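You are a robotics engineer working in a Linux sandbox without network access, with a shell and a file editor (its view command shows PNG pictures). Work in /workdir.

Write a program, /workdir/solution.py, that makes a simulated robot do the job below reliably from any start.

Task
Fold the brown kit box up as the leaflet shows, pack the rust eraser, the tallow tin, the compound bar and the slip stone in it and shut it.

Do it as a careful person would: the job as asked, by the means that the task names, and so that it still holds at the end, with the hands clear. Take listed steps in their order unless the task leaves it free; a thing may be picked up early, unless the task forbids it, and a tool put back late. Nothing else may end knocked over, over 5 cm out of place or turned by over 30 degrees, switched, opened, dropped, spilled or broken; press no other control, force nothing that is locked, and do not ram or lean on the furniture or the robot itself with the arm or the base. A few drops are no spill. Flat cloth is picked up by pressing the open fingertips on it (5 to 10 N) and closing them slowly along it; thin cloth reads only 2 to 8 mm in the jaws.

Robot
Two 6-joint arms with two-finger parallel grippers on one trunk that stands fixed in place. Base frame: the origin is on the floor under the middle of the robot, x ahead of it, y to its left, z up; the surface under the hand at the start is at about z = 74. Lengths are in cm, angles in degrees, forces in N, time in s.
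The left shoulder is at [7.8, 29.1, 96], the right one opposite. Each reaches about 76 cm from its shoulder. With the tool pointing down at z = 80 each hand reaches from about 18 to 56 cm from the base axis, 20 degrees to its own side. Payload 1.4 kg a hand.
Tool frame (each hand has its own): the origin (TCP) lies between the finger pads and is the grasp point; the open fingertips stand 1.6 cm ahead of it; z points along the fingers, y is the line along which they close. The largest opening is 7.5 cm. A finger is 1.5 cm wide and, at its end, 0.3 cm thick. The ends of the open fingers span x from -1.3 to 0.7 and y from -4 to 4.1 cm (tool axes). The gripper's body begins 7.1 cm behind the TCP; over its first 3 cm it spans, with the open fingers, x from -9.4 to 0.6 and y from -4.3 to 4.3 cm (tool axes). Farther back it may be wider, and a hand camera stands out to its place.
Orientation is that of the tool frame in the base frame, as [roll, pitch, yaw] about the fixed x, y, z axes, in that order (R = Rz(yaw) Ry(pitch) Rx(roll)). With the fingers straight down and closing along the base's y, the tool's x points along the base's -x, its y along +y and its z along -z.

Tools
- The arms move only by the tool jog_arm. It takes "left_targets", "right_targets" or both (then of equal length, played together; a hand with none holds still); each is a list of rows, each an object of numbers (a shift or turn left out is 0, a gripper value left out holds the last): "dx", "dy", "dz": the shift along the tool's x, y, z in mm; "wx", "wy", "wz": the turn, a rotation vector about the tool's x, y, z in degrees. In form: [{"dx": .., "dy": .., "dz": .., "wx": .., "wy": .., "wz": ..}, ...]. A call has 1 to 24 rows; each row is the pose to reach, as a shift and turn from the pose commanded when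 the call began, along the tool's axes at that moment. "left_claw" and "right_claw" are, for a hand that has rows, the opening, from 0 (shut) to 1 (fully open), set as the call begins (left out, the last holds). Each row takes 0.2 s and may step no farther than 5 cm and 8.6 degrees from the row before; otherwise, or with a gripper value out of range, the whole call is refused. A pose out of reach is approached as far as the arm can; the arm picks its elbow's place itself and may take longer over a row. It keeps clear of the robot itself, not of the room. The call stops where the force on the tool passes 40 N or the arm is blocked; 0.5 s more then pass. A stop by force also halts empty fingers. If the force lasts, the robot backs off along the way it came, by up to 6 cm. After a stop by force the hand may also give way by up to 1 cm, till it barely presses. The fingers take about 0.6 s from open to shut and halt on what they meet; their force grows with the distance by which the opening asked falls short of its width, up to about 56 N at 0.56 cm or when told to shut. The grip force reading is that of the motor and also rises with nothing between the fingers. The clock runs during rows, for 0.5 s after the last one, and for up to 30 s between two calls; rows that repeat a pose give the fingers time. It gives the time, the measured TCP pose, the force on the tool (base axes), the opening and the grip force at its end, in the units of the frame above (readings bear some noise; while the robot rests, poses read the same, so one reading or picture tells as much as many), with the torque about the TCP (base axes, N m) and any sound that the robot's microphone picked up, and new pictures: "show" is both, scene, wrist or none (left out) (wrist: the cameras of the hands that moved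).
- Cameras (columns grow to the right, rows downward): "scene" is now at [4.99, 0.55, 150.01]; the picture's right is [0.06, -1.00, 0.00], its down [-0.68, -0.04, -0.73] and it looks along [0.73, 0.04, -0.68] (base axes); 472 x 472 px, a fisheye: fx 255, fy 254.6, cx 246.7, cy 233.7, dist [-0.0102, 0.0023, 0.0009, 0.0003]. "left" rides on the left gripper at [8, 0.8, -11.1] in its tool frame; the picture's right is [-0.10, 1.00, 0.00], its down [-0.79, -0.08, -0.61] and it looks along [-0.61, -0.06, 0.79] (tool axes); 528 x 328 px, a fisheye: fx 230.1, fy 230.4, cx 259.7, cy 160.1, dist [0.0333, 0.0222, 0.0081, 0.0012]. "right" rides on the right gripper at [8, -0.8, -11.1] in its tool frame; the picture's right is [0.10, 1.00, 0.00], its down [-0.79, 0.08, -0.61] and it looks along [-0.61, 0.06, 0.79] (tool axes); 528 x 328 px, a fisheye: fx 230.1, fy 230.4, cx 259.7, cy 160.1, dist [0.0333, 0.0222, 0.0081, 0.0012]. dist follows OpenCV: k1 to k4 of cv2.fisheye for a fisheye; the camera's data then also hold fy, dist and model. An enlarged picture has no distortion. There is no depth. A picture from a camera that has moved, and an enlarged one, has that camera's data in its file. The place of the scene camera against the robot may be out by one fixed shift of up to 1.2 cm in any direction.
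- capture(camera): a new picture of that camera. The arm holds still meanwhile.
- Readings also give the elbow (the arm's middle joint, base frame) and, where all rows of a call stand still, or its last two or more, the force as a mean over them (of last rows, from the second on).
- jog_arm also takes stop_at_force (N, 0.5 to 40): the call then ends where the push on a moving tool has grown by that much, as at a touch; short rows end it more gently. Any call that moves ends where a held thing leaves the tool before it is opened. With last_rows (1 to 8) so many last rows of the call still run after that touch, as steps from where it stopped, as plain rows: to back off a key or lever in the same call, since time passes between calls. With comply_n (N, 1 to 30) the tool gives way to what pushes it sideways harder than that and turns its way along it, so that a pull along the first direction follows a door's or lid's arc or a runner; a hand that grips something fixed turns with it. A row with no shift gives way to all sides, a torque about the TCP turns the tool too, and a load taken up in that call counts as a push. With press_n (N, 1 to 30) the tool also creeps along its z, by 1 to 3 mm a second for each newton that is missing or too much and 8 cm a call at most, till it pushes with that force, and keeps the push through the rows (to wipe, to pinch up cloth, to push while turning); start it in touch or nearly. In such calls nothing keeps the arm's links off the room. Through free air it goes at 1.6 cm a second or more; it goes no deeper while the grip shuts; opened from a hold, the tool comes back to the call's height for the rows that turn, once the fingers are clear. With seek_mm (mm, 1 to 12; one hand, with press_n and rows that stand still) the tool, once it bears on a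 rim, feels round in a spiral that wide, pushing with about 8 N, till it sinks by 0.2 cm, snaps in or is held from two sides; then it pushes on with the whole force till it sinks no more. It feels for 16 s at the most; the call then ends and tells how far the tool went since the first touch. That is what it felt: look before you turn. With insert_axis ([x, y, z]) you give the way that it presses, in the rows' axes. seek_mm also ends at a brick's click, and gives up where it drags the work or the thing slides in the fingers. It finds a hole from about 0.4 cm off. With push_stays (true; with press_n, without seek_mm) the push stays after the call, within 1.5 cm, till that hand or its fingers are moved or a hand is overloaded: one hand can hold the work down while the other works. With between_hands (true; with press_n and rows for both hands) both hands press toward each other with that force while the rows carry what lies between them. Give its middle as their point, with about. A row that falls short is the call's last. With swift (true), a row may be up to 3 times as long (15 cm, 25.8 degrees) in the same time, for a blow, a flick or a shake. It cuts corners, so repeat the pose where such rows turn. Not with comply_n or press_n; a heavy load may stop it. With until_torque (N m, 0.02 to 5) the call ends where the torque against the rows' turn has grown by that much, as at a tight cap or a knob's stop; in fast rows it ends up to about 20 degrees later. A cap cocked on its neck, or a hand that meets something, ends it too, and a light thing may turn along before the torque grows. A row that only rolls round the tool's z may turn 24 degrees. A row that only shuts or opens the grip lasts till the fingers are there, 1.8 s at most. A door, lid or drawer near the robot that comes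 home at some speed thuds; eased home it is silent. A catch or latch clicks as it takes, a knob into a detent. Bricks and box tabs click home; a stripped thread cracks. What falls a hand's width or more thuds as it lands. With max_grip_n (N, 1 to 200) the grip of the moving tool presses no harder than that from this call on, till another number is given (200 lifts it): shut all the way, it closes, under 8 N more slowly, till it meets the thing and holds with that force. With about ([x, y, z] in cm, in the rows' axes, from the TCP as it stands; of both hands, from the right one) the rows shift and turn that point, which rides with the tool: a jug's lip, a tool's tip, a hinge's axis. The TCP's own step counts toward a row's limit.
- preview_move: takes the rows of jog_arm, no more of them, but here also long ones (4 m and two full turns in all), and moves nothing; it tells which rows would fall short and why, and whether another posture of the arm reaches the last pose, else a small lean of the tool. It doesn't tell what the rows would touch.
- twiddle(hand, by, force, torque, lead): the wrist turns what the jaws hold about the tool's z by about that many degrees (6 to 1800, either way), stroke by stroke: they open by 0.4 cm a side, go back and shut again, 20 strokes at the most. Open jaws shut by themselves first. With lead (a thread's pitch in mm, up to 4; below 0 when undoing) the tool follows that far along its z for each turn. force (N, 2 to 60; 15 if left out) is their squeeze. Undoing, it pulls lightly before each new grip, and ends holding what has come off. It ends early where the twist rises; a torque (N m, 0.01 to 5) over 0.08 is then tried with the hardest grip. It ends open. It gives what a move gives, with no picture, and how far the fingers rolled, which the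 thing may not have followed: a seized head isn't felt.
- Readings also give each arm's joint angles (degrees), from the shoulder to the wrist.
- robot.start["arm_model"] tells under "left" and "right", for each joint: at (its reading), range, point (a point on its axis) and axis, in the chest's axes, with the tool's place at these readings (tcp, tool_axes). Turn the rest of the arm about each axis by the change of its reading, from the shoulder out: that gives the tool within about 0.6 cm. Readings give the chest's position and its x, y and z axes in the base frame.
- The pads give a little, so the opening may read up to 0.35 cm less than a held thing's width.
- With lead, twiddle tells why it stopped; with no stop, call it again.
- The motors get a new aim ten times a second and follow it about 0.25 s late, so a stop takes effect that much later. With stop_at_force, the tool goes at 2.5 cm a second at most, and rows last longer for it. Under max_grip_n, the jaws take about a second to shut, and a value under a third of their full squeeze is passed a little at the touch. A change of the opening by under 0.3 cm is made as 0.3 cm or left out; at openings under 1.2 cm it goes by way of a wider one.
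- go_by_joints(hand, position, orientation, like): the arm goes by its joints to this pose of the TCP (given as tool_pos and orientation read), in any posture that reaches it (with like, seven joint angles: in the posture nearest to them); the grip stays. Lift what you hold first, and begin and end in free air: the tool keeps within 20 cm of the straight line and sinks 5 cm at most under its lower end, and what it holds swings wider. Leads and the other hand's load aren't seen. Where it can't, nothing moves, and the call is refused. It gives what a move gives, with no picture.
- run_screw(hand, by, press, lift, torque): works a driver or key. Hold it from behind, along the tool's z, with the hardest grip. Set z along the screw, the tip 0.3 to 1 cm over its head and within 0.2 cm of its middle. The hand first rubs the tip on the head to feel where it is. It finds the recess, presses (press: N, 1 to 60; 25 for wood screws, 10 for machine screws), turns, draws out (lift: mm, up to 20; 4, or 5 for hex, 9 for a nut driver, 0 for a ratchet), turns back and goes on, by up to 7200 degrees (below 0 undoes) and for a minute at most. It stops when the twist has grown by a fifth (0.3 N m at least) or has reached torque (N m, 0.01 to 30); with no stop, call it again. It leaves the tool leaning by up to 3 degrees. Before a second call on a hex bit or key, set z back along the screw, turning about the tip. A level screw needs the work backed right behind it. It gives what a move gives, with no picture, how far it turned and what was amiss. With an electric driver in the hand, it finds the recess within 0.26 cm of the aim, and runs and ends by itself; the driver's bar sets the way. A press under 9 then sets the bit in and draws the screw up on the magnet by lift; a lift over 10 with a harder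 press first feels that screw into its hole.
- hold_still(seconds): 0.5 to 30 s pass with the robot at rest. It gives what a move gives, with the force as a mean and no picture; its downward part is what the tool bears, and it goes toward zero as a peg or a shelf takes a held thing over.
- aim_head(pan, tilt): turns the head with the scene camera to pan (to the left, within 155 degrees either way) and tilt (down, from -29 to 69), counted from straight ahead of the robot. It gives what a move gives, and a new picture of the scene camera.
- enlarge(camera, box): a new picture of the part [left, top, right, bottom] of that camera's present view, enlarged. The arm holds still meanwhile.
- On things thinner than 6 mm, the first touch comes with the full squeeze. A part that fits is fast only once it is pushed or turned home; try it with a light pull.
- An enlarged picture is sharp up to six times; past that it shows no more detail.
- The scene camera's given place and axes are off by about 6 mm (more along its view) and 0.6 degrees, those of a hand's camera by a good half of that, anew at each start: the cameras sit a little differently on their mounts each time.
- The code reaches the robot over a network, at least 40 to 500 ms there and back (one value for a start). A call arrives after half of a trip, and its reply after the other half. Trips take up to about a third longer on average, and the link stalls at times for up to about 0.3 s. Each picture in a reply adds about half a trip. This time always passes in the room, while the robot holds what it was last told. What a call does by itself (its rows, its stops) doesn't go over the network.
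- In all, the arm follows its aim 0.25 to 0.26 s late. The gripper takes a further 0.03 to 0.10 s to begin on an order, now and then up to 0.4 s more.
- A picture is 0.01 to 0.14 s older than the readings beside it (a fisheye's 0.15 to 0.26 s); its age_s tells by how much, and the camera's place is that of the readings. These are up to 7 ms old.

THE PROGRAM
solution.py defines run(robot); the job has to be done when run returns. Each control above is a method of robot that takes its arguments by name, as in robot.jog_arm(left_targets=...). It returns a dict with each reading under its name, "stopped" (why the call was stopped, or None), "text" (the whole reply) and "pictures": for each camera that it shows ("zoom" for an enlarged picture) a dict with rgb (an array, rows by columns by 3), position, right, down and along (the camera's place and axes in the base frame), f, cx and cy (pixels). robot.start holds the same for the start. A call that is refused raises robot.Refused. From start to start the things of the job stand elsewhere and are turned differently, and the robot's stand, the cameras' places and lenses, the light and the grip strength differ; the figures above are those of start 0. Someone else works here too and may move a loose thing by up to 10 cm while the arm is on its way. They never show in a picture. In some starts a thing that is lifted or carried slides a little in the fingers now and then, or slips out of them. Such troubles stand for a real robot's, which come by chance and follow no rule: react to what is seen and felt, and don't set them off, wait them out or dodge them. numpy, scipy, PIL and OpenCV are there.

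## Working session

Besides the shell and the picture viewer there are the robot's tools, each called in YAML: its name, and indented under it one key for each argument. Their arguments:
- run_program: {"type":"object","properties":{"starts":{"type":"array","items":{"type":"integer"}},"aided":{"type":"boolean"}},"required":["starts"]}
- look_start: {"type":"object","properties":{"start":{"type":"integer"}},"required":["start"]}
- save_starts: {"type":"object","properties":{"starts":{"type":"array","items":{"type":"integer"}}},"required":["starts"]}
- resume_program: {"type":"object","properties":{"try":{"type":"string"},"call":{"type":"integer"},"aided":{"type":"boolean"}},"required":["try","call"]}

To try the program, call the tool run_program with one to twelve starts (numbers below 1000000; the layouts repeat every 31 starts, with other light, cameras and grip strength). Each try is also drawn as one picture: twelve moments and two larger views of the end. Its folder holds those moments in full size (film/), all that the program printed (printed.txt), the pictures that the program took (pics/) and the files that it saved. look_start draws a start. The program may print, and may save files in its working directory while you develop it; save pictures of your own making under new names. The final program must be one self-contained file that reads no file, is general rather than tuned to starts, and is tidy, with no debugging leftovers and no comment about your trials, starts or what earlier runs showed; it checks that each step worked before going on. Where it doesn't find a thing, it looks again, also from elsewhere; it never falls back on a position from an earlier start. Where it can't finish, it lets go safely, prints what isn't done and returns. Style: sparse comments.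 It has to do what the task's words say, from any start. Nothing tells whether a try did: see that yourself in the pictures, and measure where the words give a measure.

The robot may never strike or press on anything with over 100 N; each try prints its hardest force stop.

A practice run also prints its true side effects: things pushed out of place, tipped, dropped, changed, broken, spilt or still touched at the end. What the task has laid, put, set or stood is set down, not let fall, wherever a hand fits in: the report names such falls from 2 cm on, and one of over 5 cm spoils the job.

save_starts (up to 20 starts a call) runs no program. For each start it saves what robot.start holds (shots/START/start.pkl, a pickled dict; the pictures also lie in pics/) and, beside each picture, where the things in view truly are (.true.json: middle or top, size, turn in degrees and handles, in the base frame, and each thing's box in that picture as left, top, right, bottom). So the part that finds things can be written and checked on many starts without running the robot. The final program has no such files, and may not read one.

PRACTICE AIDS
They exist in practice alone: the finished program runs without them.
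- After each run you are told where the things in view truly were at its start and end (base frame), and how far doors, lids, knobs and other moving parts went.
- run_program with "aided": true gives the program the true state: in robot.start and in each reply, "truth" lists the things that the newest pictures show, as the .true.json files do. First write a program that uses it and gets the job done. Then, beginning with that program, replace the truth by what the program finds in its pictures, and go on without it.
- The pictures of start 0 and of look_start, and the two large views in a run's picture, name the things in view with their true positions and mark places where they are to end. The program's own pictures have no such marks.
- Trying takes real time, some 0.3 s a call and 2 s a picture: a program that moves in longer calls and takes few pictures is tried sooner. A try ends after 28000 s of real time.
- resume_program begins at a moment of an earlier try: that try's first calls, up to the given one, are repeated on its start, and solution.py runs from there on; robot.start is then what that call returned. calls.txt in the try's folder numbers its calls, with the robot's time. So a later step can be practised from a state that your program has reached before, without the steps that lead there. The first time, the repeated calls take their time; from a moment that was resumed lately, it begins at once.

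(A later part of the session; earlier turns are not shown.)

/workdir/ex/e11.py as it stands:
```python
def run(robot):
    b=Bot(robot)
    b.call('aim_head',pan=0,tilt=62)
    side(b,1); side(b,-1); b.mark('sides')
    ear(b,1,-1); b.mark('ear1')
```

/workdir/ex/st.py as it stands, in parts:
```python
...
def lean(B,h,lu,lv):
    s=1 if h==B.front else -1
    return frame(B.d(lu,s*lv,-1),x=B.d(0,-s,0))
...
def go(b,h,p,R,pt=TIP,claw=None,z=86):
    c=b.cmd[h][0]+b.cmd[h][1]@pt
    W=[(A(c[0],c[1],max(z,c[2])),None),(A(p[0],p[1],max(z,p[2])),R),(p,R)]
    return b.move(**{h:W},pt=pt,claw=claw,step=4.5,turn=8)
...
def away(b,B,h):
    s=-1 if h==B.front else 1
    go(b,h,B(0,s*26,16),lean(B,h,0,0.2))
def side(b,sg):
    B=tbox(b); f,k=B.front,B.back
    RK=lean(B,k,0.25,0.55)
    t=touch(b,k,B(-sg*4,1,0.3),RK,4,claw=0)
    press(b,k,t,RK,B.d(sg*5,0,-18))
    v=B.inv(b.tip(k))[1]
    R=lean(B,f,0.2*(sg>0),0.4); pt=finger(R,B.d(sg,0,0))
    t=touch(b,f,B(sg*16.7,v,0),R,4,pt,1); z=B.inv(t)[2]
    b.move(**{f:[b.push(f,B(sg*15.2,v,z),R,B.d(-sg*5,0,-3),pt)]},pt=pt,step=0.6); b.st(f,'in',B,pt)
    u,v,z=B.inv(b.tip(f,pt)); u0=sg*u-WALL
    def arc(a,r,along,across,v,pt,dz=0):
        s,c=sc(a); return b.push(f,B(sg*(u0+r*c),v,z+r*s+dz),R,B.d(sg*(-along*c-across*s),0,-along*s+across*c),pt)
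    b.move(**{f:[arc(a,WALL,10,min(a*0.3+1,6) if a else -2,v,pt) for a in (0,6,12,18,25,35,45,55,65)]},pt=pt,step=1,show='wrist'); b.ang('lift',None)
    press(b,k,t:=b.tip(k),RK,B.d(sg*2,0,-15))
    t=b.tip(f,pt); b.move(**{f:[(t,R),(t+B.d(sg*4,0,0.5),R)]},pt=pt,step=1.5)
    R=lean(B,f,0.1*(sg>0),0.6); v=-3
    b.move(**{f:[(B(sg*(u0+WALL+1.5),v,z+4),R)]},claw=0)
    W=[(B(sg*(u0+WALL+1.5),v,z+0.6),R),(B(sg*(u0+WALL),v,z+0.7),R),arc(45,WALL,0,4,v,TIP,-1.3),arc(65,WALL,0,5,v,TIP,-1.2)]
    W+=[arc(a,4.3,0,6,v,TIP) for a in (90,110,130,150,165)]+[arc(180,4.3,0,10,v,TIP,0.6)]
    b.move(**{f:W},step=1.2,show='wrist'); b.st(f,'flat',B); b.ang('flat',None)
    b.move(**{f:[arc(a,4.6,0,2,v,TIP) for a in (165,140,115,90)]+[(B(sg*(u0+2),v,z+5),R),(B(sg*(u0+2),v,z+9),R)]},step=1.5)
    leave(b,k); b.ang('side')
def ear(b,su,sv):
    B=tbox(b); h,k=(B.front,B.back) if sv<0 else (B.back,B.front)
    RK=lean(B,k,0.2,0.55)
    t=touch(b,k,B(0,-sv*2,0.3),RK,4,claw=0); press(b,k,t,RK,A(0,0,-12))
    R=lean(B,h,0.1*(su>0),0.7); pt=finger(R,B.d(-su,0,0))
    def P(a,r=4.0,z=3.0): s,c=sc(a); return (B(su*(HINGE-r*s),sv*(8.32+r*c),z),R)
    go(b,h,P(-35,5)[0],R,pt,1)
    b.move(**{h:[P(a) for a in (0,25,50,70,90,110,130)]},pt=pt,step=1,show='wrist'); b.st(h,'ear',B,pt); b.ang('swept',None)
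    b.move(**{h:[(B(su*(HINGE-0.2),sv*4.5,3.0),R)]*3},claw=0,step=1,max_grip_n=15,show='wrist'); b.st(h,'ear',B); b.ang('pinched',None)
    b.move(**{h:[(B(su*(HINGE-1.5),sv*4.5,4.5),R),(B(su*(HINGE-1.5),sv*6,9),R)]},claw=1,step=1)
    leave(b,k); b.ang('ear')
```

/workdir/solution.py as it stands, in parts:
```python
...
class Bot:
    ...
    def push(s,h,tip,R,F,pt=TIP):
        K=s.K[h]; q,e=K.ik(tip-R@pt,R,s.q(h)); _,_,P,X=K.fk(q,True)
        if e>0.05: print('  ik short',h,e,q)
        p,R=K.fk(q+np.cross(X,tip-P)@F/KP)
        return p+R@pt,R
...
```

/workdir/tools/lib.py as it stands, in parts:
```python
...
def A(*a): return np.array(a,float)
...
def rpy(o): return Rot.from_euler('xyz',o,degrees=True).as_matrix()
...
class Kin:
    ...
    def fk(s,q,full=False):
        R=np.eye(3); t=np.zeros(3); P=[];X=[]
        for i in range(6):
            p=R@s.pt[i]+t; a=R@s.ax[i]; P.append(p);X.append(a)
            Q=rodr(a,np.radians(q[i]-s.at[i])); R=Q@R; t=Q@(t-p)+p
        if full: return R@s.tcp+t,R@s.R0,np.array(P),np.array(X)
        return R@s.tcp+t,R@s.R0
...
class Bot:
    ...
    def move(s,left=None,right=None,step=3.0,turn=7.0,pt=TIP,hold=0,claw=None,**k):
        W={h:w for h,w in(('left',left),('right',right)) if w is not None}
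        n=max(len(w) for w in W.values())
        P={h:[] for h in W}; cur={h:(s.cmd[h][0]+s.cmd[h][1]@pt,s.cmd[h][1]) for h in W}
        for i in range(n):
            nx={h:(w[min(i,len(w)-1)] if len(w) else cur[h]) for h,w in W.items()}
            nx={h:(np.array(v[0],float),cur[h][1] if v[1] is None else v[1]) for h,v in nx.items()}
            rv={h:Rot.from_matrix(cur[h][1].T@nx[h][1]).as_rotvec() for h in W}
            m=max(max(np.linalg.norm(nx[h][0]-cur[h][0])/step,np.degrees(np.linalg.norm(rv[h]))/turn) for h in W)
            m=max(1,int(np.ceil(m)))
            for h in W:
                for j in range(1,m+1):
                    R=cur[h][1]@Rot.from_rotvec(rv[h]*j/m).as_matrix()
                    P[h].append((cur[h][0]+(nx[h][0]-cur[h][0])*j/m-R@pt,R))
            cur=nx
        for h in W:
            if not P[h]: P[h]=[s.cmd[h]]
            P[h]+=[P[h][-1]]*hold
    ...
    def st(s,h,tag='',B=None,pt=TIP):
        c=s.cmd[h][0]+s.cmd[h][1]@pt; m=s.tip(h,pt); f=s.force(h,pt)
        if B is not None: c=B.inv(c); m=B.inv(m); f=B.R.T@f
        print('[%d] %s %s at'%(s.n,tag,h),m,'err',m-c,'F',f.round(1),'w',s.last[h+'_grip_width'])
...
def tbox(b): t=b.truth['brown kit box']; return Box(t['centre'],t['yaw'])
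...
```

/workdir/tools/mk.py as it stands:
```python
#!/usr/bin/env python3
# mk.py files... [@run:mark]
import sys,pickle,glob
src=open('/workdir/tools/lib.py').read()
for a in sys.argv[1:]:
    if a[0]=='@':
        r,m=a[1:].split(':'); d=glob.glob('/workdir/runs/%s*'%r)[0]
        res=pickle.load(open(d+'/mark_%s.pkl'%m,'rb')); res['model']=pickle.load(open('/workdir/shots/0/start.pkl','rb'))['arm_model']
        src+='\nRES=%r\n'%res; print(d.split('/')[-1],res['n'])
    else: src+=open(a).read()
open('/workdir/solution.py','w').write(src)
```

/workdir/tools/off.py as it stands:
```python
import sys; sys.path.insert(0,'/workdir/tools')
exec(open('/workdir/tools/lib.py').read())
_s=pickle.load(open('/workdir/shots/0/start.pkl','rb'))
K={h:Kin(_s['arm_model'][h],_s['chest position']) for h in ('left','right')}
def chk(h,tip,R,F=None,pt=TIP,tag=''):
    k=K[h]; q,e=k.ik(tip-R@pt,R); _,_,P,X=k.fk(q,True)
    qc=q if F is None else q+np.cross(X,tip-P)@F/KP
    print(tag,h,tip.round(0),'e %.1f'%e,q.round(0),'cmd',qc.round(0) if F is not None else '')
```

```bash
cd /workdir; python3 - <<'E'
s=open('tools/lib.py').read()
s=s.replace("""            m=max(1,int(np.ceil(m)))""","""            m=max(m,*((np.linalg.norm(nx[h][0]-cur[h][0])+np.linalg.norm(rv[h])*np.linalg.norm(pt))/4.9 for h in W))
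            m=max(1,int(np.ceil(m)))""")
open('tools/lib.py','w').write(s)
s=open('ex/st.py').read()
s+='''def park(b):
    R=rpy([180,0,180])
    b.move(left=[(A(28,34,97),R)],right=[(A(28,-34,97),R)],step=4.5,turn=8)
'''
s=s.replace("    B=tbox(b); f,k=B.front,B.back\n","    B=tbox(b); f,k=B.front,B.back\n    away(b,B,f)\n")
s=s.replace("    RK=lean(B,k,0.2,0.55)\n","    RK=lean(B,k,0.2,0.55); away(b,B,h)\n")
s=s.replace("go(b,h,B(0,s*26,16),lean(B,h,0,0.2))","go(b,h,B(-3,s*20,14),lean(B,h,0.1,0.4))")
open('ex/st.py','w').write(s)
E
sed -i "s/    b.call('aim_head',pan=0,tilt=62)/    park(b); b.call('aim_head',pan=0,tilt=62)/" ex/e11.py; tools/mk.py ex/st.py ex/e11.py
```

```text
(no output)
```

run_program:
  starts: [1]
  aided: true

```text
start 1: the program ran to its end; ended at 101 s after 44 calls; force stops 0; side effects: none; picture: runs/019_start1/film.png
truly, at the start (base frame, cm): brown kit box middle [43.0, -5.8, 74.1], turned 5.0 degrees; rust eraser middle [28.8, 29.8, 75.0], turned -16.0 degrees; brown kit box inside top [43.0, -5.7, 74.3], turned 5.0 degrees; tallow tin middle [32.6, -39.8, 75.0], turned 162.0 degrees; compound bar middle [45.7, 39.8, 75.0], turned -84.0 degrees; slip stone middle [56.1, -33.9, 74.9], turned 162.0 degrees; brown kit box left front ear middle [31.7, -18.2, 74.1], turned to -0.0 degrees (shut 90.0, open 0.0); brown kit box left side middle [30.7, -7.0, 74.1], turned to 0.0 degrees (shut 90.0, open 0.0); brown kit box left back ear middle [29.6, 4.2, 74.1], turned to 0.0 degrees (shut 90.0, open 0.0); brown kit box left lid wing middle [29.6, 15.7, 74.1], turned to 0.0 degrees (shut 90.0, open 0.0); brown kit box front wall middle [44.1, -17.2, 74.1], turned to -0.0 degrees (shut 90.0, open 0.0);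 brown kit box wall top middle [44.4, -20.3, 74.1], turned to -0.0 degrees (shut 90.0, open 0.0); brown kit box inner wall middle [44.7, -23.3, 74.1], turned to -0.0 degrees (shut 90.0, open 0.0); brown kit box back wall middle [41.9, 5.5, 74.1], turned to -0.0 degrees (shut 90.0, open 0.0); brown kit box lid middle [40.9, 16.4, 74.1], turned to 0.0 degrees (shut 90.0, open 0.0); brown kit box lid flap middle [39.9, 26.8, 74.1], turned to 0.0 degrees (shut 90.0, open 0.0)
truly, at the end (base frame, cm): brown kit box middle [43.1, -5.9, 74.1], turned 5.0 degrees; rust eraser middle [28.8, 29.8, 75.0], turned -16.0 degrees; brown kit box inside top [43.1, -5.7, 74.3], turned 5.0 degrees; tallow tin middle [32.6, -39.8, 75.0], turned 162.0 degrees; compound bar middle [45.7, 39.8, 75.0], turned -84.0 degrees; slip stone middle [56.1, -33.9, 74.9], turned 162.0 degrees; brown kit box right front ear middle [56.5, -15.9, 74.2], turned to 0.0 degrees (shut 90.0, open 0.0); brown kit box front wall middle [44.2, -17.3, 74.2], turned to 0.0 degrees (shut 90.0, open 0.0); brown kit box back wall middle [42.0, 5.5, 74.1], turned to -0.0 degrees (shut 90.0, open 0.0); brown kit box right side middle [55.5, -4.7, 74.2], turned to 0.0 degrees (shut 90.0, open 0.0); brown kit box wall top middle [44.5, -20.4, 74.2], turned to -0.0 degrees (shut 90.0, open 0.0); brown kit box inner wall middle [44.8, -23.4, 74.2], turned to -0.0 degrees (shut 90.0, open 0.0); brown kit box left side middle [30.8, -7.1, 74.2], turned to 0.0 degrees (shut 90.0, open 0.0); brown kit box left back ear middle [29.7, 4.1, 74.2], turned to 0.1 degrees (shut 90.0, open 0.0); brown kit box right back ear middle [54.4, 6.5, 74.2], turned to 0.1 degrees (shut 90.0, open 0.0); brown kit box lid middle [41.0,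 16.3, 74.1], turned to 0.0 degrees (shut 90.0, open 0.0)
truly, parts that move: brown kit box left front ear turns from 90 (shut) to 0 (open) degrees: -0 at the start, -0 to -0 on the way, 0 at the end; brown kit box left side turns from 90 (shut) to 0 (open) degrees: 0 at the start, 0 to 0.1 on the way, 0 at the end; brown kit box left back ear turns from 90 (shut) to 0 (open) degrees: 0 at the start, 0 to 0.1 on the way, 0.1 at the end; brown kit box left lid wing turns from 90 (shut) to 0 (open) degrees: 0 at the start, 0 to 0 on the way, 0 at the end; brown kit box front wall turns from 90 (shut) to 0 (open) degrees: -0 at the start, -0 to -0 on the way, 0 at the end; brown kit box wall top turns from 90 (shut) to 0 (open) degrees: -0 at the start, -0 to -0 on the way, -0 at the end; brown kit box inner wall turns from 90 (shut) to 0 (open) degrees: -0 at the start, -0 to -0 on the way, -0 at the end; brown kit box back wall turns from 90 (shut) to 0 (open) degrees: -0 at the start, -0 to 0.1 on the way, -0 at the end
[9] in right at [14.21  2.31  1.98] err [4.68 1.09 3.71] F [-2.8  0.  -4.2] w 7.45
  [10] None ['right hand out of reach, approached as far as the arm can: row 16 (row 16: the arm would meet the other arm; short by 1.0 cm and 1.0 degrees)']
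[10] lift {} ([43.0, -5.8, 74.1], 5.0, 0)
  [12] None ['right hand out of reach, approached as far as the arm can: row 3 (row 3: the arm would meet the other arm; short by 0.5 cm and 7.0 degrees)']
[15] flat right at [-1.81 -4.77  0.53] err [-2.78  0.14  1.52] F [ 4.4  1.8 -9.2] w 0.0
[15] flat {} ([43.0, -5.8, 74.1], 5.0, 0)
[18] side {} ([43.0, -5.8, 74.1], 5.0, 0)
  [22] stopped in row 10 (left hand): the arm was blocked (hand on something outside); the commanded pose is now the measured one []
  [23] None ['right hand out of reach, approached as far as the arm can: row 8 (row 8: the arm would meet the other arm; short by 1.1 cm and 0.0 degrees)']
  [24] None ['right hand out of reach, approached as far as the arm can: row 1 (row 1: the arm would meet the other arm; short by 1.0 cm and 1.0 degrees)']
  [25] None ['right hand out of reach, approached as far as the arm can: row 5 (row 5: the arm would meet the other arm; short by 0.4 cm and 1.0 degrees)']
[25] in right at [-17.07   0.6   10.13] err [0. 0. 0.] F [0. 0. 0.] w 7.49
  [26] None ['right hand out of reach, approached as far as the arm can: row 1 (row 1: the arm would meet the other arm; short by 0.9 cm and 2.0 degrees)']
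[26] lift {} ([43.1, -5.9, 74.1], 5.0, 0)
  [27] None ['left hand out of reach, approached as far as the arm can: row 1 (row 1: the arm would meet the other arm; short by 1.3 cm and 2.0 degrees)']
  [28] None ['right hand out of reach, approached as far as the arm can: row 1 (row 1: the arm would meet the other arm; short by 0.2 cm and 3.0 degrees)']
[31] flat right at [-9.04 -4.69  8.45] err [0.3  0.15 0.25] F [-0.3  0.1 -1.1] w 0.0
[31] flat {} ([43.1, -5.9, 74.1], 5.0, 0)
[34] side {} ([43.1, -5.9, 74.1], 5.0, 0)
MARK sides 34
  [39] None ['right hand out of reach, approached as far as the arm can: row 6 (row 6: joint 4 at its end (1 is at the shoulder); short by 1.5 cm and 1.0 degrees)']
[40] ear right at [ 5.41 -5.44  3.17] err [-1.17  0.31  0.17] F [ 0.5 -0.3 -1.9] w 7.49
[40] swept {} ([43.1, -5.9, 74.1], 5.0, 0)
[41] ear right at [ 8.14 -4.3   2.54] err [-1.3   0.2  -0.46] F [ 0.8 -0.5 -0.4] w 5.72
[41] pinched {} ([43.1, -5.9, 74.1], 5.0, 0)
[44] ear {} ([43.1, -5.9, 74.1], 5.0, 0)
MARK ear1 44
```

View /workdir/runs/019_start1/film.png

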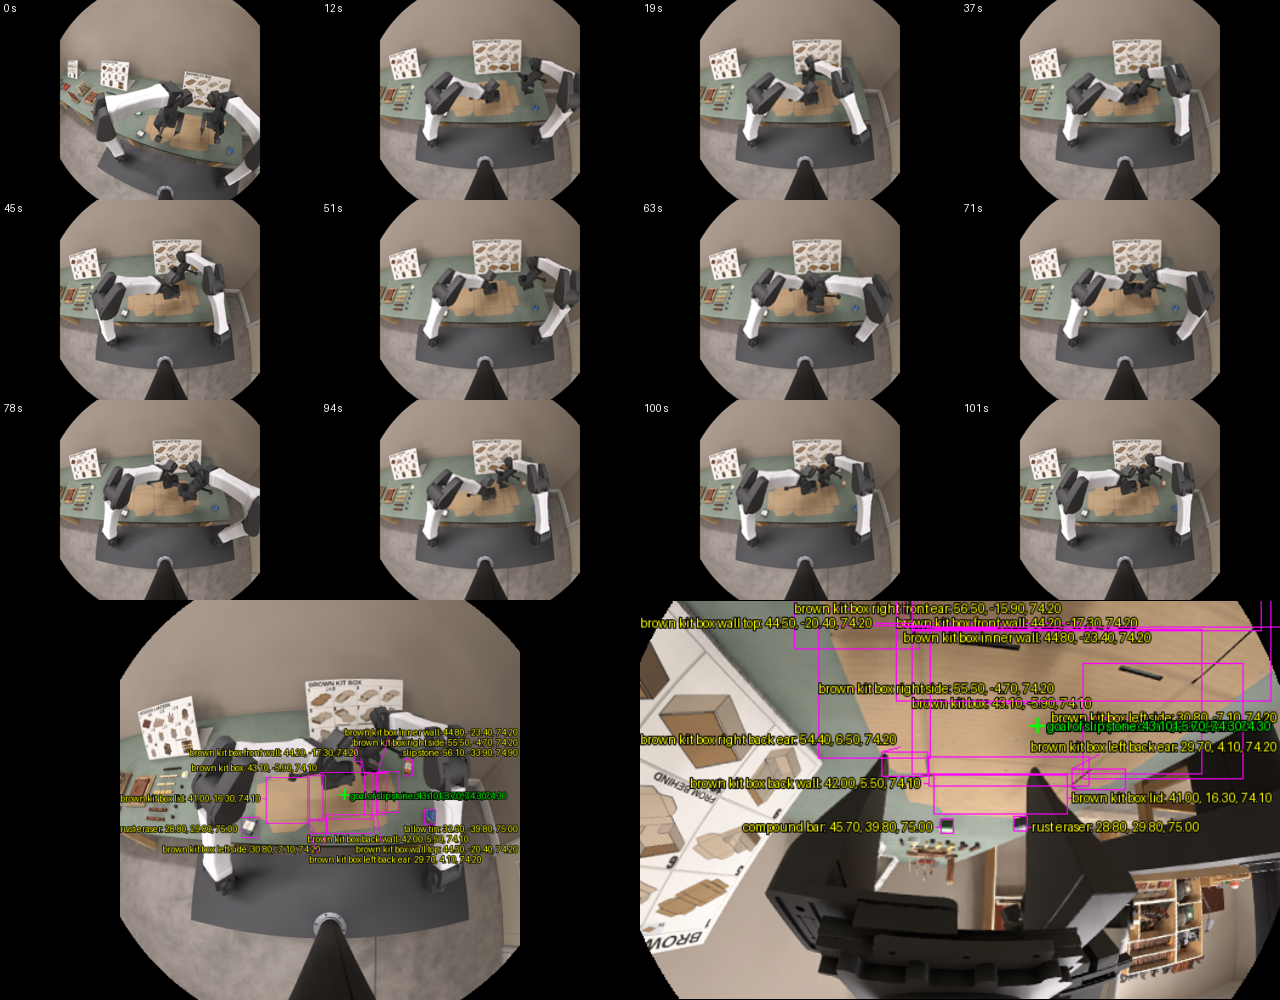

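```bash
cd /workdir; ls runs/019_start1/film; python3 - <<'E'
import cv2,glob
f=sorted(glob.glob('/workdir/runs/019_start1/film/*.png'))
im=[cv2.resize(cv2.imread(f[i])[110:360,90:390],None,fx=2,fy=2,interpolation=cv2.INTER_CUBIC) for i in (2,6)]
cv2.imwrite('/tmp/a.png',cv2.hconcat(im))
exec(open('/workdir/tools/off.py').read())
k=K['right']; c,R,P,X=k.fk(k.at,True); print(k.at); print(P,X,c); print((P-c)@R)
E
sed -n 18,27p runs/019_start1/calls.txt
```

```text
00_0s.png
01_12s.png
02_19s.png
03_37s.png
04_45s.png
05_51s.png
06_63s.png
07_71s.png
08_78s.png
09_94s.png
10_100s.png
11_101s.png
[31.13 15.74 93.01 70.79 89.61 30.84]
[[  6.01 -30.02  91.89]
 [  7.72 -28.98  95.98]
 [ 13.85 -25.28 121.39]
 [ 35.36 -12.29 119.19]
 [ 38.8  -10.22 111.83]
 [ 35.43 -12.23 108.27]] [[ 0.    0.    1.  ]
 [-0.52  0.86  0.  ]
 [-0.52  0.86  0.  ]
 [-0.52  0.86  0.  ]
 [-0.86 -0.52 -0.01]
 [ 0.    0.01 -1.  ]] [ 31.07 -12.12  95.15]
[[ 25.16 -17.8    3.  ]
 [ 23.43 -16.73  -1.07]
 [ 17.2  -12.81 -26.43]
 [ -4.37   0.05 -24.03]
 [ -7.79   2.03 -16.64]
 [ -4.4   -0.   -13.11]]
18 45.0 s capture
19 47.4 s jog_arm
20 49.4 s jog_arm
21 51.3 s jog_arm
22 54.6 s jog_arm
23 57.4 s jog_arm
24 58.5 s jog_arm
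25 60.4 s jog_arm
26 61.4 s jog_arm
27 62.6 s jog_arm
```

View /tmp/a.png

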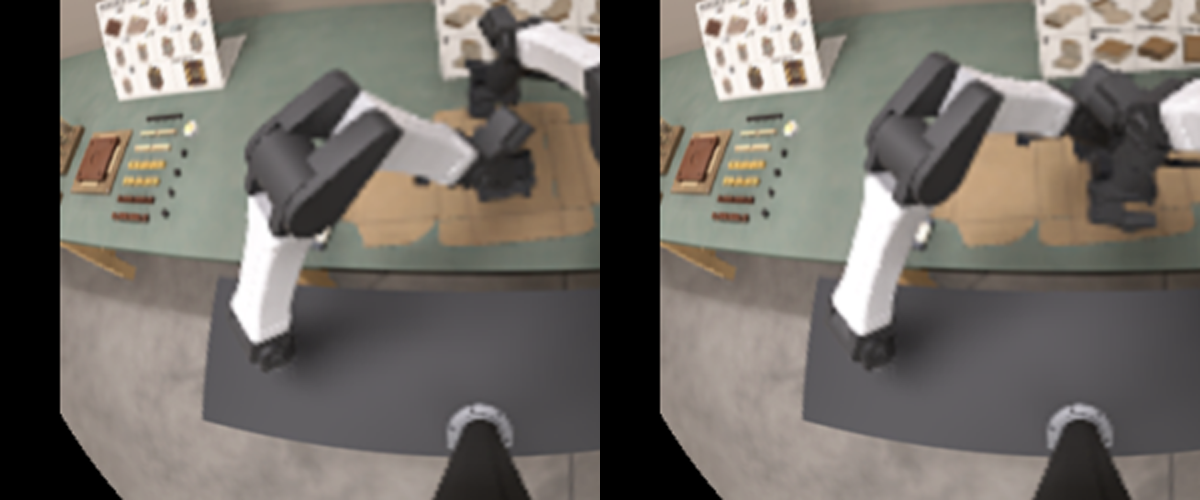

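```bash
cd /workdir; mkdir -p src; cat > src/a_core.py <<'E'
import numpy as np
import cv2
from scipy.optimize import least_squares
from scipy.spatial.transform import Rotation as Rot

# Lengths are in cm, angles in degrees, forces in N.
HANDS = ('left', 'right')
UP = np.array([0., 0., 1.])
NONE = np.zeros(3)
TIP = np.array([-0.3, 0., 1.6])             # middle of the fingertips, tool frame
JOINTS = [0, 1, 3, 4, 5, 6]                 # the third joint is fixed
STIFFNESS = np.radians([8000, 8000, 8000, 1000, 1000, 1000])    # N cm per degree
FRICTION = np.array([45., 55., 80., 10., 10., 7.])              # N cm


class Failed(Exception):
    pass


def vec(*a):
    return np.array(a, float)


def unit(v):
    return np.asarray(v, float) / np.linalg.norm(v)


def sincos(angle):
    return np.sin(np.radians(angle)), np.cos(np.radians(angle))


def turn(axis, angle):
    x, y, z = unit(axis)
    k = np.array([[0, -z, y], [z, 0, -x], [-y, x, 0]])
    s, c = sincos(angle)
    return np.eye(3) + s * k + (1 - c) * k @ k


def rotvec(R):
    return np.degrees(Rot.from_matrix(R).as_rotvec())


def frame(z, x):
    """Tool axes with the fingers along z and the camera toward x."""
    z = unit(z)
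    x = unit(x - z * (z @ x))
    return np.c_[x, np.cross(z, x), z]


class Arm:
    """One arm's kinematics, and what it was last told."""

    def __init__(self, name, model, chest):
        self.name = name
        self.at = np.array(model['at'])[JOINTS]
        self.range = np.array(model['range'], float)[JOINTS]
        self.points = np.array(model['point'])[JOINTS] + chest
        self.axes = np.array(model['axis'])[JOINTS]
        self.home = np.array(model['tcp']) + chest, Rot.from_matrix(np.array(model['tool_axes']).T).as_matrix()

    def read(self, reply):
        self.p = vec(*reply[self.name + '_tool_pos'])
        self.R = Rot.from_euler('xyz', reply[self.name + '_orientation'], degrees=True).as_matrix()
        self.q = np.array(reply[self.name + '_joint angles'])[JOINTS]
        self.width = reply[self.name + '_grip_width']

    def settle(self):
        self.command = self.p, self.R
        self.aim = self.p, self.R, NONE

    def tip(self, pt=TIP):
        return self.p + self.R @ pt

    def fk(self, q):
        R, t, points, axes = np.eye(3), NONE, [], []
        for point, axis, angle in zip(self.points, self.axes, q - self.at):
            points.append(R @ point + t)
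            axes.append(R @ unit(axis))
            Q = turn(axes[-1], angle)
            R, t = Q @ R, Q @ (t - points[-1]) + points[-1]
        return R @ self.home[0] + t, R @ self.home[1], np.array(points), np.array(axes)

    def ik(self, p, R, q=None):
        q = np.array(self.q if q is None else q, float)
        low, high = self.range.T
        for _ in range(50):
            c, Rc, points, axes = self.fk(q)
            error = np.r_[p - c, 15 * np.radians(rotvec(R @ Rc.T))]
            if np.linalg.norm(error) < 0.005:
                break
            J = np.vstack([np.cross(axes, c - points).T, 15 * axes.T])
            for _ in range(2):
                step = np.degrees(np.linalg.solve(J.T @ J + 0.5 * np.eye(6), J.T @ error))
                J[:, (q <= low) & (step < 0) | (q >= high) & (step > 0)] = 0
            q = np.clip(q + step * min(1, 25 / max(np.abs(step).max(), 1e-9)), low, high)
        return q, np.linalg.norm(error)

    def loaded(self, p, R, force, pt, q):
        """The pose to command so that the soft joints rest at (p, R) while pt pushes with force."""
        q, _ = self.ik(p, R, q)
        if not force.any():
            return (p, R), q
        p0, R0, points, axes = self.fk(q)
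        p1, R1 = self.fk(q + np.cross(axes, p0 + R0 @ pt - points) @ force / STIFFNESS)[:2]
        return (p + p1 - p0, R1 @ R0.T @ R), q

    def force(self, pt=TIP):
        """The push at pt, from how far the joints have given."""
        q, _ = self.ik(self.p, self.R)
        told, _ = self.ik(*self.command, q)
        _, _, points, axes = self.fk(q)
        J = np.cross(axes, self.tip(pt) - points)
        return np.linalg.lstsq(J / FRICTION[:, None], (told - q) * STIFFNESS / FRICTION, rcond=None)[0]

    def path(self, ways, pt, step):
        """Rows through the ways (place of pt, orientation, push), each as (command, aim)."""
        rows, q = [], self.q
        command, (p, R, force) = self.command, self.aim
        for way in ways:
            start, end, end_force = p + R @ pt, way[0], way[2] if len(way) > 2 else NONE
            swing = rotvec(R.T @ way[1])
            n = int(max(np.linalg.norm(end - start) / step, np.linalg.norm(swing) / 8,
                        np.linalg.norm(end_force - force) / 4)) + 1
            while True:
                part, last = [], command
                for t in np.arange(1, n + 1) / n:
                    Rt = R @ Rot.from_rotvec(np.radians(swing) * t).as_matrix()
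                    aim = start + (end - start) * t - Rt @ pt, Rt, force + (end_force - force) * t
                    pose, q = self.loaded(*aim, pt, q)
                    if np.linalg.norm(pose[0] - last[0]) > 4.9 or np.linalg.norm(rotvec(last[1].T @ pose[1])) > 8.4:
                        break
                    part.append((pose, aim))
                    last = pose
                else:
                    break
                n += 1 + n // 4
                if n > 200:
                    raise Failed('the %s arm finds no smooth way' % self.name)
            rows += part
            command, (p, R, force) = rows[-1]
        return rows


class Body:
    """The robot: both arms, moved along ways with a chosen push."""

    def __init__(self, robot):
        self.robot = robot
        start = robot.start
        self.arms = {h: Arm(h, start['arm_model'][h], vec(*start['chest position'])) for h in HANDS}
        for arm in self.arms.values():
            arm.read(start)
            arm.settle()

    def call(self, name, **args):
        reply = getattr(self.robot, name)(**args)
        if 'left_tool_pos' in reply:
            for arm in self.arms.values():
                arm.read(reply)
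        return reply

    def move(self, ways, pt=TIP, step=2.5, claw=None, show=None, **options):
        """Play {arm: ways} together; tells whether all of it was reached."""
        rows = {arm: arm.path(w, pt[arm] if isinstance(pt, dict) else pt, step) for arm, w in ways.items()}
        n = max(map(len, rows.values()))
        whole = True
        for first in range(0, n, 24):
            args, last = dict(options), min(first + 24, n)
            if show and last == n:
                args['show'] = show
            for arm, path in rows.items():
                path += path[-1:] * (n - len(path))
                p0, R0 = arm.command
                args[arm.name + '_targets'] = [
                    dict(zip(('dx', 'dy', 'dz', 'wx', 'wy', 'wz'), np.r_[R0.T @ (p - p0) * 10, rotvec(R0.T @ R)].tolist()))
                    for (p, R), _ in path[first:last]]
                if claw is not None:
                    args[arm.name + '_claw'] = float(claw)
            self.planned = {arm: path[first:last] for arm, path in rows.items()}
            self.reply = self.call('jog_arm', **args)
            for arm, path in rows.items():
                if self.reply['stopped'] or arm.name + ' hand out of reach' in self.reply['text']:
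                    arm.settle()
                    whole = False
                else:
                    arm.command, arm.aim = path[last - 1]
            if not whole:
                break
        return whole
E
cat > src/dev.py <<'E'

# ---- development only ----
import pickle
np.set_printoptions(precision=1,suppress=True,linewidth=200)
RES={}
class Dev(Body):
    def __init__(s,robot):
        if RES: robot.start.setdefault('arm_model',RES['model'])
        s.n=0; s.truth={}; s.seen=[]
        super().__init__(robot)
        if RES:
            s.n=RES['n']; s.truth=RES['truth']
            for h,(c,a) in RES['cmd'].items(): s.arms[h].command=tuple(map(np.array,c)); s.arms[h].aim=tuple(map(np.array,a))
        s.note(robot.start)
    def note(s,r):
        if r.get('truth'):
            s.seen=[t['name'].replace('brown kit box ','') for t in r['truth']]
            s.truth.update(zip(s.seen,r['truth']))
    def call(s,name,**k):
        s.n+=1; r=super().call(name,**k); s.note(r)
        extra=[l[:170] for l in r['text'].split('\n') if l and not l.startswith(('t:','left_','right_','chest','head','stops so far','stopped in')) and 'joints allow' not in l]
        if name=='jog_arm' and (extra or r['stopped']): print('  [%d]'%s.n,(r['stopped'] or '')[:90],*extra)
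        return r
    def mark(s,tag,**more):
        print('MARK',tag,s.n)
        L=lambda t:[np.array(x).tolist() for x in t]
        pickle.dump(dict(n=s.n,cmd={h:(L(a.command),L(a.aim)) for h,a in s.arms.items()},truth=s.truth,**more),open('mark_%s.pkl'%tag,'wb'))
    def st(s,a,tag,B,pt=TIP):
        print('[%d] %s %s at'%(s.n,tag,a.name[0]),B.inv(a.tip(pt)),'off',B.R.T@(a.tip(pt)-a.aim[0]-a.aim[1]@pt),'F',B.R.T@a.force(pt),'w',a.width)
    def ang(s,tag,cam='scene',box=None):
        if box is not None: s.call('enlarge',camera=cam,box=box)
        elif cam: s.call('capture',camera=cam)
        b=s.truth.get('brown kit box')
        print('[%d] %s:'%(s.n,tag),', '.join('%s %d'%(n.replace('left ','L').replace('right ','R'),round(s.truth[n]['now'])) for n in sorted(s.seen) if abs(s.truth[n].get('now',0))>1.5),'|',b['centre'],b['yaw'],b['tilt'])
def tbox(b): t=b.truth['brown kit box']; return Box(b,t['centre'],t['yaw'])
E
cat > tools/mk.py <<'E'
#!/usr/bin/env python3
# mk.py files... [@run:mark]
import sys,pickle,glob
src=open('/workdir/src/a_core.py').read()+open('/workdir/src/dev.py').read()
for a in sys.argv[1:]:
    if a[0]=='@':
        r,m=a[1:].split(':'); d=glob.glob('/workdir/runs/%s*'%r)[0]
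        res=pickle.load(open(d+'/mark_%s.pkl'%m,'rb')); res['model']=pickle.load(open('/workdir/shots/0/start.pkl','rb'))['arm_model']
        src+='\nRES=%r\n'%res; print(d.split('/')[-1],res['n'])
    else: src+=open(a).read()
open('/workdir/solution.py','w').write(src)
E
cat > tools/dry.py <<'E'
#!/usr/bin/env python3
# dry run of solution.py: kinematics only.  dry.py x y yaw
import sys,pickle,numpy as np,os
G={}; exec(open('/workdir/solution.py').read(),G); os.chdir('/tmp')
Rot=G['Rot']; S=pickle.load(open('/workdir/shots/1/start.pkl','rb'))
def spheres(a,q,w):
    p,R,P,X=a.fk(q); L=[]
    n=np.cross(X[2],P[3]-P[2]); n/=np.linalg.norm(n); n*=np.sign(n[2]) if abs(n[2])>.2 else np.sign(n[0])
    for t in np.linspace(0,1,6): L.append((*(P[2]+(P[3]-P[2])*t+n*5*(1-t)),4,0))
    for t in np.linspace(0,1,5): L.append((*(P[1]+(P[2]-P[1])*t),4.5,0))
    L+=[(*(P[4]-X[4]*1),4,1),(*(P[4]-X[4]*3),3.8,1),(*P[3],4.5,1)]
    T=[(-4.4,0,z,3.2,2) for z in(-10,-13,-16)]+[(x,y,-8,1.6,3) for x in(-8.4,-5.8,-3.2,-.6) for y in(-3,0,3)]+[(x,0,-12,1.5,4) for x in(1,4)]+[(8.4,y,-12,2.2,4) for y in(-1,1)]
    for s in(-1,1): T+=[(-.3,s*(w/2+.1),1.4,.2,5),(-1,s*(w/2+.3),0,1,5),(-4,s*(w/2+.8),-3,1.3,5),(-.8,s*(w/2+.8),-3.5,1.3,5),(-7.5,s*(w/2+1),-5.8,1.3,5)]
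    L+=[(*(p+R@np.array(t[:3])),t[3],t[4]) for t in T]
    return np.array(L)
NM=['arm','wrist','roll','body','cam','finger']
class Fake:
    start=S
    def __getattr__(s,name):
        def f(**k):
            b=BOT[0]; r=dict(text='',stopped=None,pictures={})
            if name!='jog_arm': return r
            for a in b.arms.values():
                if not hasattr(a,'qc'): a.qc=a.q
                if a.name+'_claw' in k: a.width=7.5*k[a.name+'_claw']
            worst=(99,);lim=(99,);deck=(99,);low=(99,)
            for i in range(len(next(iter(b.planned.values())))):
                for a,path in b.planned.items():
                    cmd,aim=path[i]; a.q,e=a.ik(*aim[:2]); a.qc,ec=a.ik(*cmd,a.q); a.p,a.R=aim[:2]
                    for q,ee in((a.q,e),(a.qc,ec)):
                        m=np.minimum(q-a.range[:,0],a.range[:,1]-q); m[2]-=15
                        lim=min(lim,(round(m.min()-10*ee),a.name[0],'j%d'%m.argmin(),i))
                for which in('q','qc'):
                    A_,B_=[spheres(a,getattr(a,which),a.width) for a in b.arms.values()]
                    d=np.linalg.norm(A_[:,None,:3]-B_[None,:,:3],axis=2)-A_[:,None,3]-B_[None,:,3]; i0,i1=np.unravel_index(d.argmin(),d.shape)
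                    worst=min(worst,(round(d.min(),1),which,NM[int(A_[i0,4])],NM[int(B_[i1,4])],i))
                    for T in(A_,B_):
                        T=T[T[:,4]>0]; d=np.hypot(np.maximum(T[:,0]-15,0),np.maximum(T[:,2]-89,0))-T[:,3]+np.maximum(abs(T[:,1])-41,0)
                        deck=min(deck,(round(d.min(),1),which,NM[int(T[d.argmin(),4])],i))
                        if which=='q':
                            T=T[T[:,4]<5]; d=T[:,2]-T[:,3]-74; low=min(low,(round(d.min(),1),NM[int(T[d.argmin(),4])],i))
            o=[(t,*[x if isinstance(x,str) else float(x) for x in v]) for t,v,th in(('arms',worst,TH),('limit',lim,4),('deck',deck,1),('low',low,1.5)) if v[0]<th]
            if o:
                fr=sys._getframe(); st=[]
                while fr:
                    if fr.f_code.co_filename=='<string>' and fr.f_code.co_name not in('call','move'): st.append('%s:%d'%(fr.f_code.co_name,fr.f_lineno))
                    fr=fr.f_back
                print('   !',b.n,' '.join(st[:3]),o)
            return r
        return f
BOT=[]; TH=float(os.environ.get('TH',2)); D=G['Dev']; i0=D.__init__
def init(s,r): i0(s,r); BOT.append(s); s.truth['brown kit box']=dict(centre=[float(sys.argv[1]),float(sys.argv[2]),74.1],yaw=float(sys.argv[3]),tilt=0)
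D.__init__=init; D.st=D.ang=lambda *a,**k:None
G['run'](Fake())
E
chmod +x tools/dry.py
cat > ex/st.py <<'E'
HINGE=9.64; WALL=5.55
class Box:
    def __init__(s,b,c,yaw):
        s.c=vec(c[0],c[1],74.0); s.R=turn(UP,yaw); s.front,s.back=b.arms['right'],b.arms['left']
        if s.R[0,0]<0: s.R[:,0]*=-1; s.front,s.back=s.back,s.front
    def __call__(s,u,v,z): return s.c+s.R@vec(u,v,z)
    def d(s,u,v,z): return s.R@vec(u,v,z)
    def inv(s,p): return s.R.T@(p-s.c)
def lean(B,a,side,out=0,yaw=0):
    """side: lean to its own side; out: fingers point to +u by this angle; yaw: pointing turned toward +u"""
    s=1 if a is B.front else -1; S,C=sincos(side); so,co=sincos(out); sy,cy=sincos(yaw)
    ahead=B.d(sy,s*cy,0); across=B.d(cy,-s*sy,0)
    return frame((ahead*S-UP*C)*co+across*so,-ahead*C-UP*S)
def finger(R,d): return TIP+vec(0,3.75*np.sign(R[:,1]@d),0)
def go(b,a,p,R,pt=TIP,claw=None,z=84):
    c=a.aim[0]+a.aim[1]@pt
    return b.move({a:[(vec(c[0],c[1],max(z,c[2])),a.aim[1]),(vec(p[0],p[1],max(z,p[2])),R),(p,R)]},pt=pt,claw=claw,step=4.5)
def touch(b,a,p,R,F=3,pt=TIP,claw=None):
    go(b,a,p+2*UP,R,pt,claw)
    b.move({a:[(p+0.3*UP,R,-F*UP)]},step=1,pt=pt)
    return a.tip(pt)
def press(b,a,F,pt=TIP): b.move({a:[(a.tip(pt),a.aim[1],F)]},pt=pt)
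def leave(b,a,pt=TIP,up=10,d=NONE):
    t=a.tip(pt); b.move({a:[(t,a.aim[1]),(t+up*UP+d,a.aim[1])]},pt=pt)
def away(b,B,a):
    s=-1 if a is B.front else 1
    go(b,a,B(0,s*16,12),lean(B,a,30,10))
def park(b):
    R=frame(-UP,vec(-1,0,0))
    b.move({b.arms['left']:[(vec(30,34,97),R)],b.arms['right']:[(vec(30,-34,97),R)]},step=4.5)
def side(b,sg):
    B=tbox(b); f,k=B.front,B.back
    away(b,B,f)
    touch(b,k,B(-sg*4,1,0.3),lean(B,k,35,10),4,claw=0)
    press(b,k,B.d(sg*5,0,-17)); b.st(k,'hold',B)
    v=B.inv(k.tip())[1]-1
    R=lean(B,f,35,-sg*7,10*(sg>0)); pt=finger(R,B.d(sg,0,0))
    t=touch(b,f,B(sg*16.7,v,0),R,4,pt,1); z=B.inv(t)[2]
    b.move({f:[(B(sg*15.2,v,z),R,B.d(-sg*5,0,-3))]},pt=pt,step=0.6); b.st(f,'in',B,pt)
    u,v,z=B.inv(f.tip(pt)); u0=sg*u-WALL
    def arc(a,r,along,across,dz=0):
        s,c=sincos(a); return B(sg*(u0+r*c),v,z+r*s+dz),R,B.d(sg*(-along*c-across*s),0,-along*s+across*c)
    b.move({f:[arc(a,WALL,10,min(a*0.3+1,6) if a else -2) for a in (0,6,12,18,25,35,45,55,65)]},pt=pt,step=1,show='wrist'); b.ang('lift',None)
    t=f.tip(pt); b.move({f:[(t,R),(t+B.d(sg*4,0,0.5),R)]},pt=pt,step=1.5)
    press(b,k,B.d(sg*2,0,-14))
    R=lean(B,f,35,10*(sg>0),10*(sg>0)); v=-3
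    b.move({f:[(B(sg*(u0+WALL+2),v,z+4),R)]},claw=0)
    W=[(B(sg*(u0+WALL+2),v,z+0.6),R),(B(sg*(u0+WALL),v,z+0.7),R),arc(45,WALL,0,4,-1.3),arc(65,WALL,0,5,-1.2)]
    W+=[arc(a,4.3,0,6) for a in (90,110,130,150,165)]+[arc(180,4.3,0,10,0.6)]
    b.move({f:W},step=1.2,show='wrist'); b.st(f,'flat',B); b.ang('flat',None)
    b.move({f:[arc(a,4.6,0,2) for a in (165,140,115,90)]+[(B(sg*(u0+2),v,z+5),R),(B(sg*(u0+2),v,z+9),R)]},step=1.5)
    leave(b,k); b.ang('side')
def ear(b,su,sv):
    B=tbox(b); h,k=(B.front,B.back) if sv<0 else (B.back,B.front)
    away(b,B,h)
    touch(b,k,B(0,-sv*2,0.3),lean(B,k,25,10),4,claw=0); press(b,k,-12*UP)
    R=lean(B,h,30,5*(su>0),15*(su>0)); pt=finger(R,B.d(-su,0,0))
    def P(a,r=4.0,z=3.0): s,c=sincos(a); return (B(su*(HINGE-r*s),sv*(8.32+r*c),z),R)
    go(b,h,P(-35,5)[0],R,pt,1)
    b.move({h:[P(a) for a in (0,25,50,70,90,110,130)]},pt=pt,step=1,show='wrist'); b.st(h,'ear',B,pt); b.ang('swept',None)
    R=lean(B,h,30,5*(su>0))
    b.move({h:[(B(su*(HINGE-0.2),sv*4.5,3.0),R)]*4},claw=0,step=1,max_grip_n=15,show='wrist'); b.st(h,'ear',B); b.ang('pinched',None)
    b.move({h:[(B(su*(HINGE-1.5),sv*4.5,4.5),R),(B(su*(HINGE-1.5),sv*6,9),R)]},claw=1,step=1)
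    leave(b,k); b.ang('ear')
E
cat > ex/e11.py <<'E'
def run(robot):
    b=Dev(robot)
    park(b); b.call('aim_head',pan=0,tilt=62)
    side(b,1); side(b,-1); b.mark('sides')
    ear(b,1,-1); b.mark('ear1')
E
tools/mk.py ex/st.py ex/e11.py; time tools/dry.py 43 -5.8 5;  tools/dry.py 34 -11.9 -4; tools/dry.py 40.7 -2.7 -10
```

```text
   ! 7 go:241 touch:243 side:262 [('limit', -30.0, 'r', 'j2', 5.0)]
   ! 8 touch:244 side:262 run:292 [('limit', -4.0, 'r', 'j2', 0.0)]
   ! 10 side:267 run:292 [('arms', 1.6, 'qc', 'body', 'finger', 6.0)]
   ! 11 side:268 run:292 [('limit', -1.0, 'r', 'j2', 5.0)]
   ! 14 side:274 run:292 [('arms', 0.7, 'q', 'body', 'body', 19.0)]
   ! 15 side:275 run:292 [('arms', 0.5, 'q', 'body', 'body', 2.0)]
   ! 24 side:267 run:292 [('arms', 0.8, 'qc', 'body', 'finger', 1.0)]
   ! 25 side:268 run:292 [('arms', 0.9, 'q', 'body', 'finger', 0.0)]
   ! 28 side:274 run:292 [('arms', -0.8, 'q', 'body', 'body', 20.0)]
   ! 29 side:275 run:292 [('arms', -0.8, 'q', 'body', 'body', 0.0)]
MARK sides 30
   ! 36 ear:284 run:293 [('arms', 1.7, 'q', 'body', 'finger', 13.0)]
   ! 37 ear:286 run:293 [('arms', 1.7, 'q', 'body', 'body', 2.0)]
   ! 38 ear:287 run:293 [('arms', -1.0, 'q', 'body', 'finger', 1.0)]
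   ! 39 leave:248 ear:288 run:293 [('arms', -0.3, 'q', 'body', 'finger', 6.0)]
MARK ear1 39
   ! 14 side:274 run:292 [('arms', 0.7, 'q', 'body', 'body', 19.0)]
   ! 15 side:275 run:292 [('arms', 0.5, 'q', 'body', 'body', 2.0)]
   ! 21 go:241 touch:243 side:262 [('limit', -7.0, 'r', 'j2', 7.0), ('deck', -0.7, 'q', 'finger', 7.0)]
   ! 22 touch:244 side:262 run:292 [('limit', -9.0, 'r', 'j2', 1.0), ('deck', -1.2, 'qc', 'finger', 1.0)]
   ! 23 side:263 run:292 [('limit', -7.0, 'r', 'j2', 0.0), ('deck', -0.2, 'q', 'finger', 0.0)]
   ! 24 side:267 run:292 [('arms', -0.2, 'qc', 'body', 'finger', 2.0), ('limit', -6.0, 'r', 'j2', 0.0), ('deck', 0.8, 'q', 'finger', 0.0)]
   ! 25 side:268 run:292 [('arms', 0.9, 'q', 'body', 'finger', 0.0), ('limit', -2.0, 'r', 'j2', 5.0), ('deck', 0.2, 'q', 'finger', 5.0)]
   ! 26 press:246 side:269 run:292 [('deck', 0.2, 'q', 'finger', 0.0)]
   ! 27 side:271 run:292 [('limit', -11.0, 'r', 'j2', 2.0), ('deck', -2.2, 'q', 'cam', 2.0)]
   ! 28 side:274 run:292 [('arms', -0.8, 'q', 'body', 'body', 20.0), ('limit', -14.0, 'r', 'j2', 2.0), ('deck', -2.2, 'q', 'cam', 0.0)]
   ! 29 side:275 run:292 [('arms', -0.8, 'q', 'body', 'body', 0.0), ('limit', 1.0, 'r', 'j2', 10.0)]
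MARK sides 30
   ! 36 ear:284 run:293 [('arms', 1.7, 'q', 'body', 'finger', 13.0)]
   ! 37 ear:286 run:293 [('arms', 1.7, 'q', 'body', 'body', 2.0)]
   ! 38 ear:287 run:293 [('arms', -1.0, 'q', 'body', 'finger', 1.0)]
   ! 39 leave:248 ear:288 run:293 [('arms', -0.3, 'q', 'body', 'finger', 6.0)]
MARK ear1 39
   ! 10 side:267 run:292 [('arms', 0.6, 'qc', 'body', 'finger', 8.0)]
   ! 11 side:268 run:292 [('arms', 1.7, 'qc', 'body', 'finger', 0.0)]
   ! 14 side:274 run:292 [('arms', 0.7, 'q', 'body', 'body', 19.0)]
   ! 15 side:275 run:292 [('arms', 0.5, 'q', 'body', 'body', 2.0)]
   ! 21 go:241 touch:243 side:262 [('arms', 0.9, 'qc', 'body', 'finger', 7.0)]
   ! 22 touch:244 side:262 run:292 [('arms', 1.0, 'qc', 'body', 'finger', 0.0)]
   ! 23 side:263 run:292 [('arms', 0.6, 'qc', 'body', 'finger', 0.0)]
   ! 24 side:267 run:292 [('arms', -1.2, 'qc', 'body', 'finger', 3.0)]
   ! 25 side:268 run:292 [('arms', 0.9, 'q', 'body', 'finger', 0.0)]
   ! 26 press:246 side:269 run:292 [('arms', 1.6, 'qc', 'body', 'finger', 0.0)]
   ! 28 side:274 run:292 [('arms', -0.8, 'q', 'body', 'body', 20.0)]
   ! 29 side:275 run:292 [('arms', -0.8, 'q', 'body', 'body', 0.0)]
MARK sides 30
   ! 36 ear:284 run:293 [('arms', 1.7, 'q', 'body', 'finger', 13.0)]
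   ! 37 ear:286 run:293 [('arms', 1.7, 'q', 'body', 'body', 2.0)]
   ! 38 ear:287 run:293 [('arms', -1.0, 'q', 'body', 'finger', 1.0)]
   ! 39 leave:248 ear:288 run:293 [('arms', -0.3, 'q', 'body', 'finger', 6.0)]
MARK ear1 39
real	0m1.744s
user	0m1.661s
sys	0m0.117s
```

```bash
cd /workdir; cat >> ex/st.py <<'E'
def drag(b,c,yaw,spots=((0,-11.5),(0,11.5))):
    B=tbox(b); t=b.truth['brown kit box']; T=Box(b,c,yaw); H=(B.front,B.back)
    R={a:lean(B,a,12,15) for a in H}; P={a:B(*s,0.3) for a,s in zip(H,spots)}
    b.move({a:[(P[a]+10*UP,R[a]),(P[a]+2*UP,R[a])] for a in H},claw=0,step=4.5)
    b.move({a:[(P[a]+0.3*UP,R[a],-5*UP)] for a in H},step=1)
    L={a:B.inv(a.tip()) for a in H}; W={a:[] for a in H}; n=max(1,int(abs(yaw-t['yaw'])/10+1))
    for a in H:
        pts=[Box(b,B.c+(T.c-B.c)*i/n,t['yaw']+(yaw-t['yaw'])*i/n)(*L[a]) for i in range(n+1)]
        for p,q in zip(pts,pts[1:]):
            F=unit(q-p)*3.3-5*UP
            if not W[a]: W[a].append((p,R[a],F))
            W[a].append((q,R[a],F))
    b.move(W,step=1)
    for a in H: b.st(a,'drag',T)
    b.move({a:[(a.tip(),R[a],-3*UP),(a.tip()+UP,R[a]),(a.tip()+10*UP,R[a])] for a in H}); b.ang('dragged')
E
python3 - <<'E'
s=open('/workdir/ex/st.py').read()
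s=s.replace("B(-sg*4,1,0.3),lean(B,k,35,10)","B(-sg*5,2.5,0.3),lean(B,k,35,10)").replace("v=B.inv(k.tip())[1]-1","v=B.inv(k.tip())[1]-2").replace("; v=-3\n","; v=-4\n")
s=s.replace("B(0,-sv*2,0.3),lean(B,k,25,10)","B(0,-sv*4.5,0.3),lean(B,k,30,10)")
s=s.replace("    go(b,a,p+2*UP,R,pt,claw)\n","    go(b,a,p+2*UP,R,pt,claw,z=82)\n")
open('/workdir/ex/st.py','w').write(s)
E
cat > ex/e11.py <<'E'
def run(robot):
    b=Dev(robot)
    park(b); b.call('aim_head',pan=0,tilt=62)
    drag(b,(40,-7),0); b.mark('drag')
    side(b,1); b.mark('far'); side(b,-1); b.mark('sides')
    ear(b,1,-1); b.mark('ear1')
E
tools/mk.py ex/st.py ex/e11.py; tools/dry.py 40 -7 0
```

```text
<string>:25: RuntimeWarning: invalid value encountered in divide
numpy/linalg/_linalg.py:2431: RuntimeWarning: invalid value encountered in det
  r = _umath_linalg.det(a, signature=signature)
Traceback (most recent call last):
  File "/workdir/tools/dry.py", line 54, in <module>
    G['run'](Fake())
    ~~~~~~~~^^^^^^^^
  File "<string>", line 307, in run
  File "<string>", line 301, in drag
  File "<string>", line 164, in move
  File "<string>", line 130, in path
  File "<string>", line 40, in rotvec
  File "scipy/spatial/transform/_rotation.pyx", line 1159, in scipy.spatial.transform._rotation.Rotation.from_matrix
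numpy.linalg.LinAlgError: SVD did not converge
```

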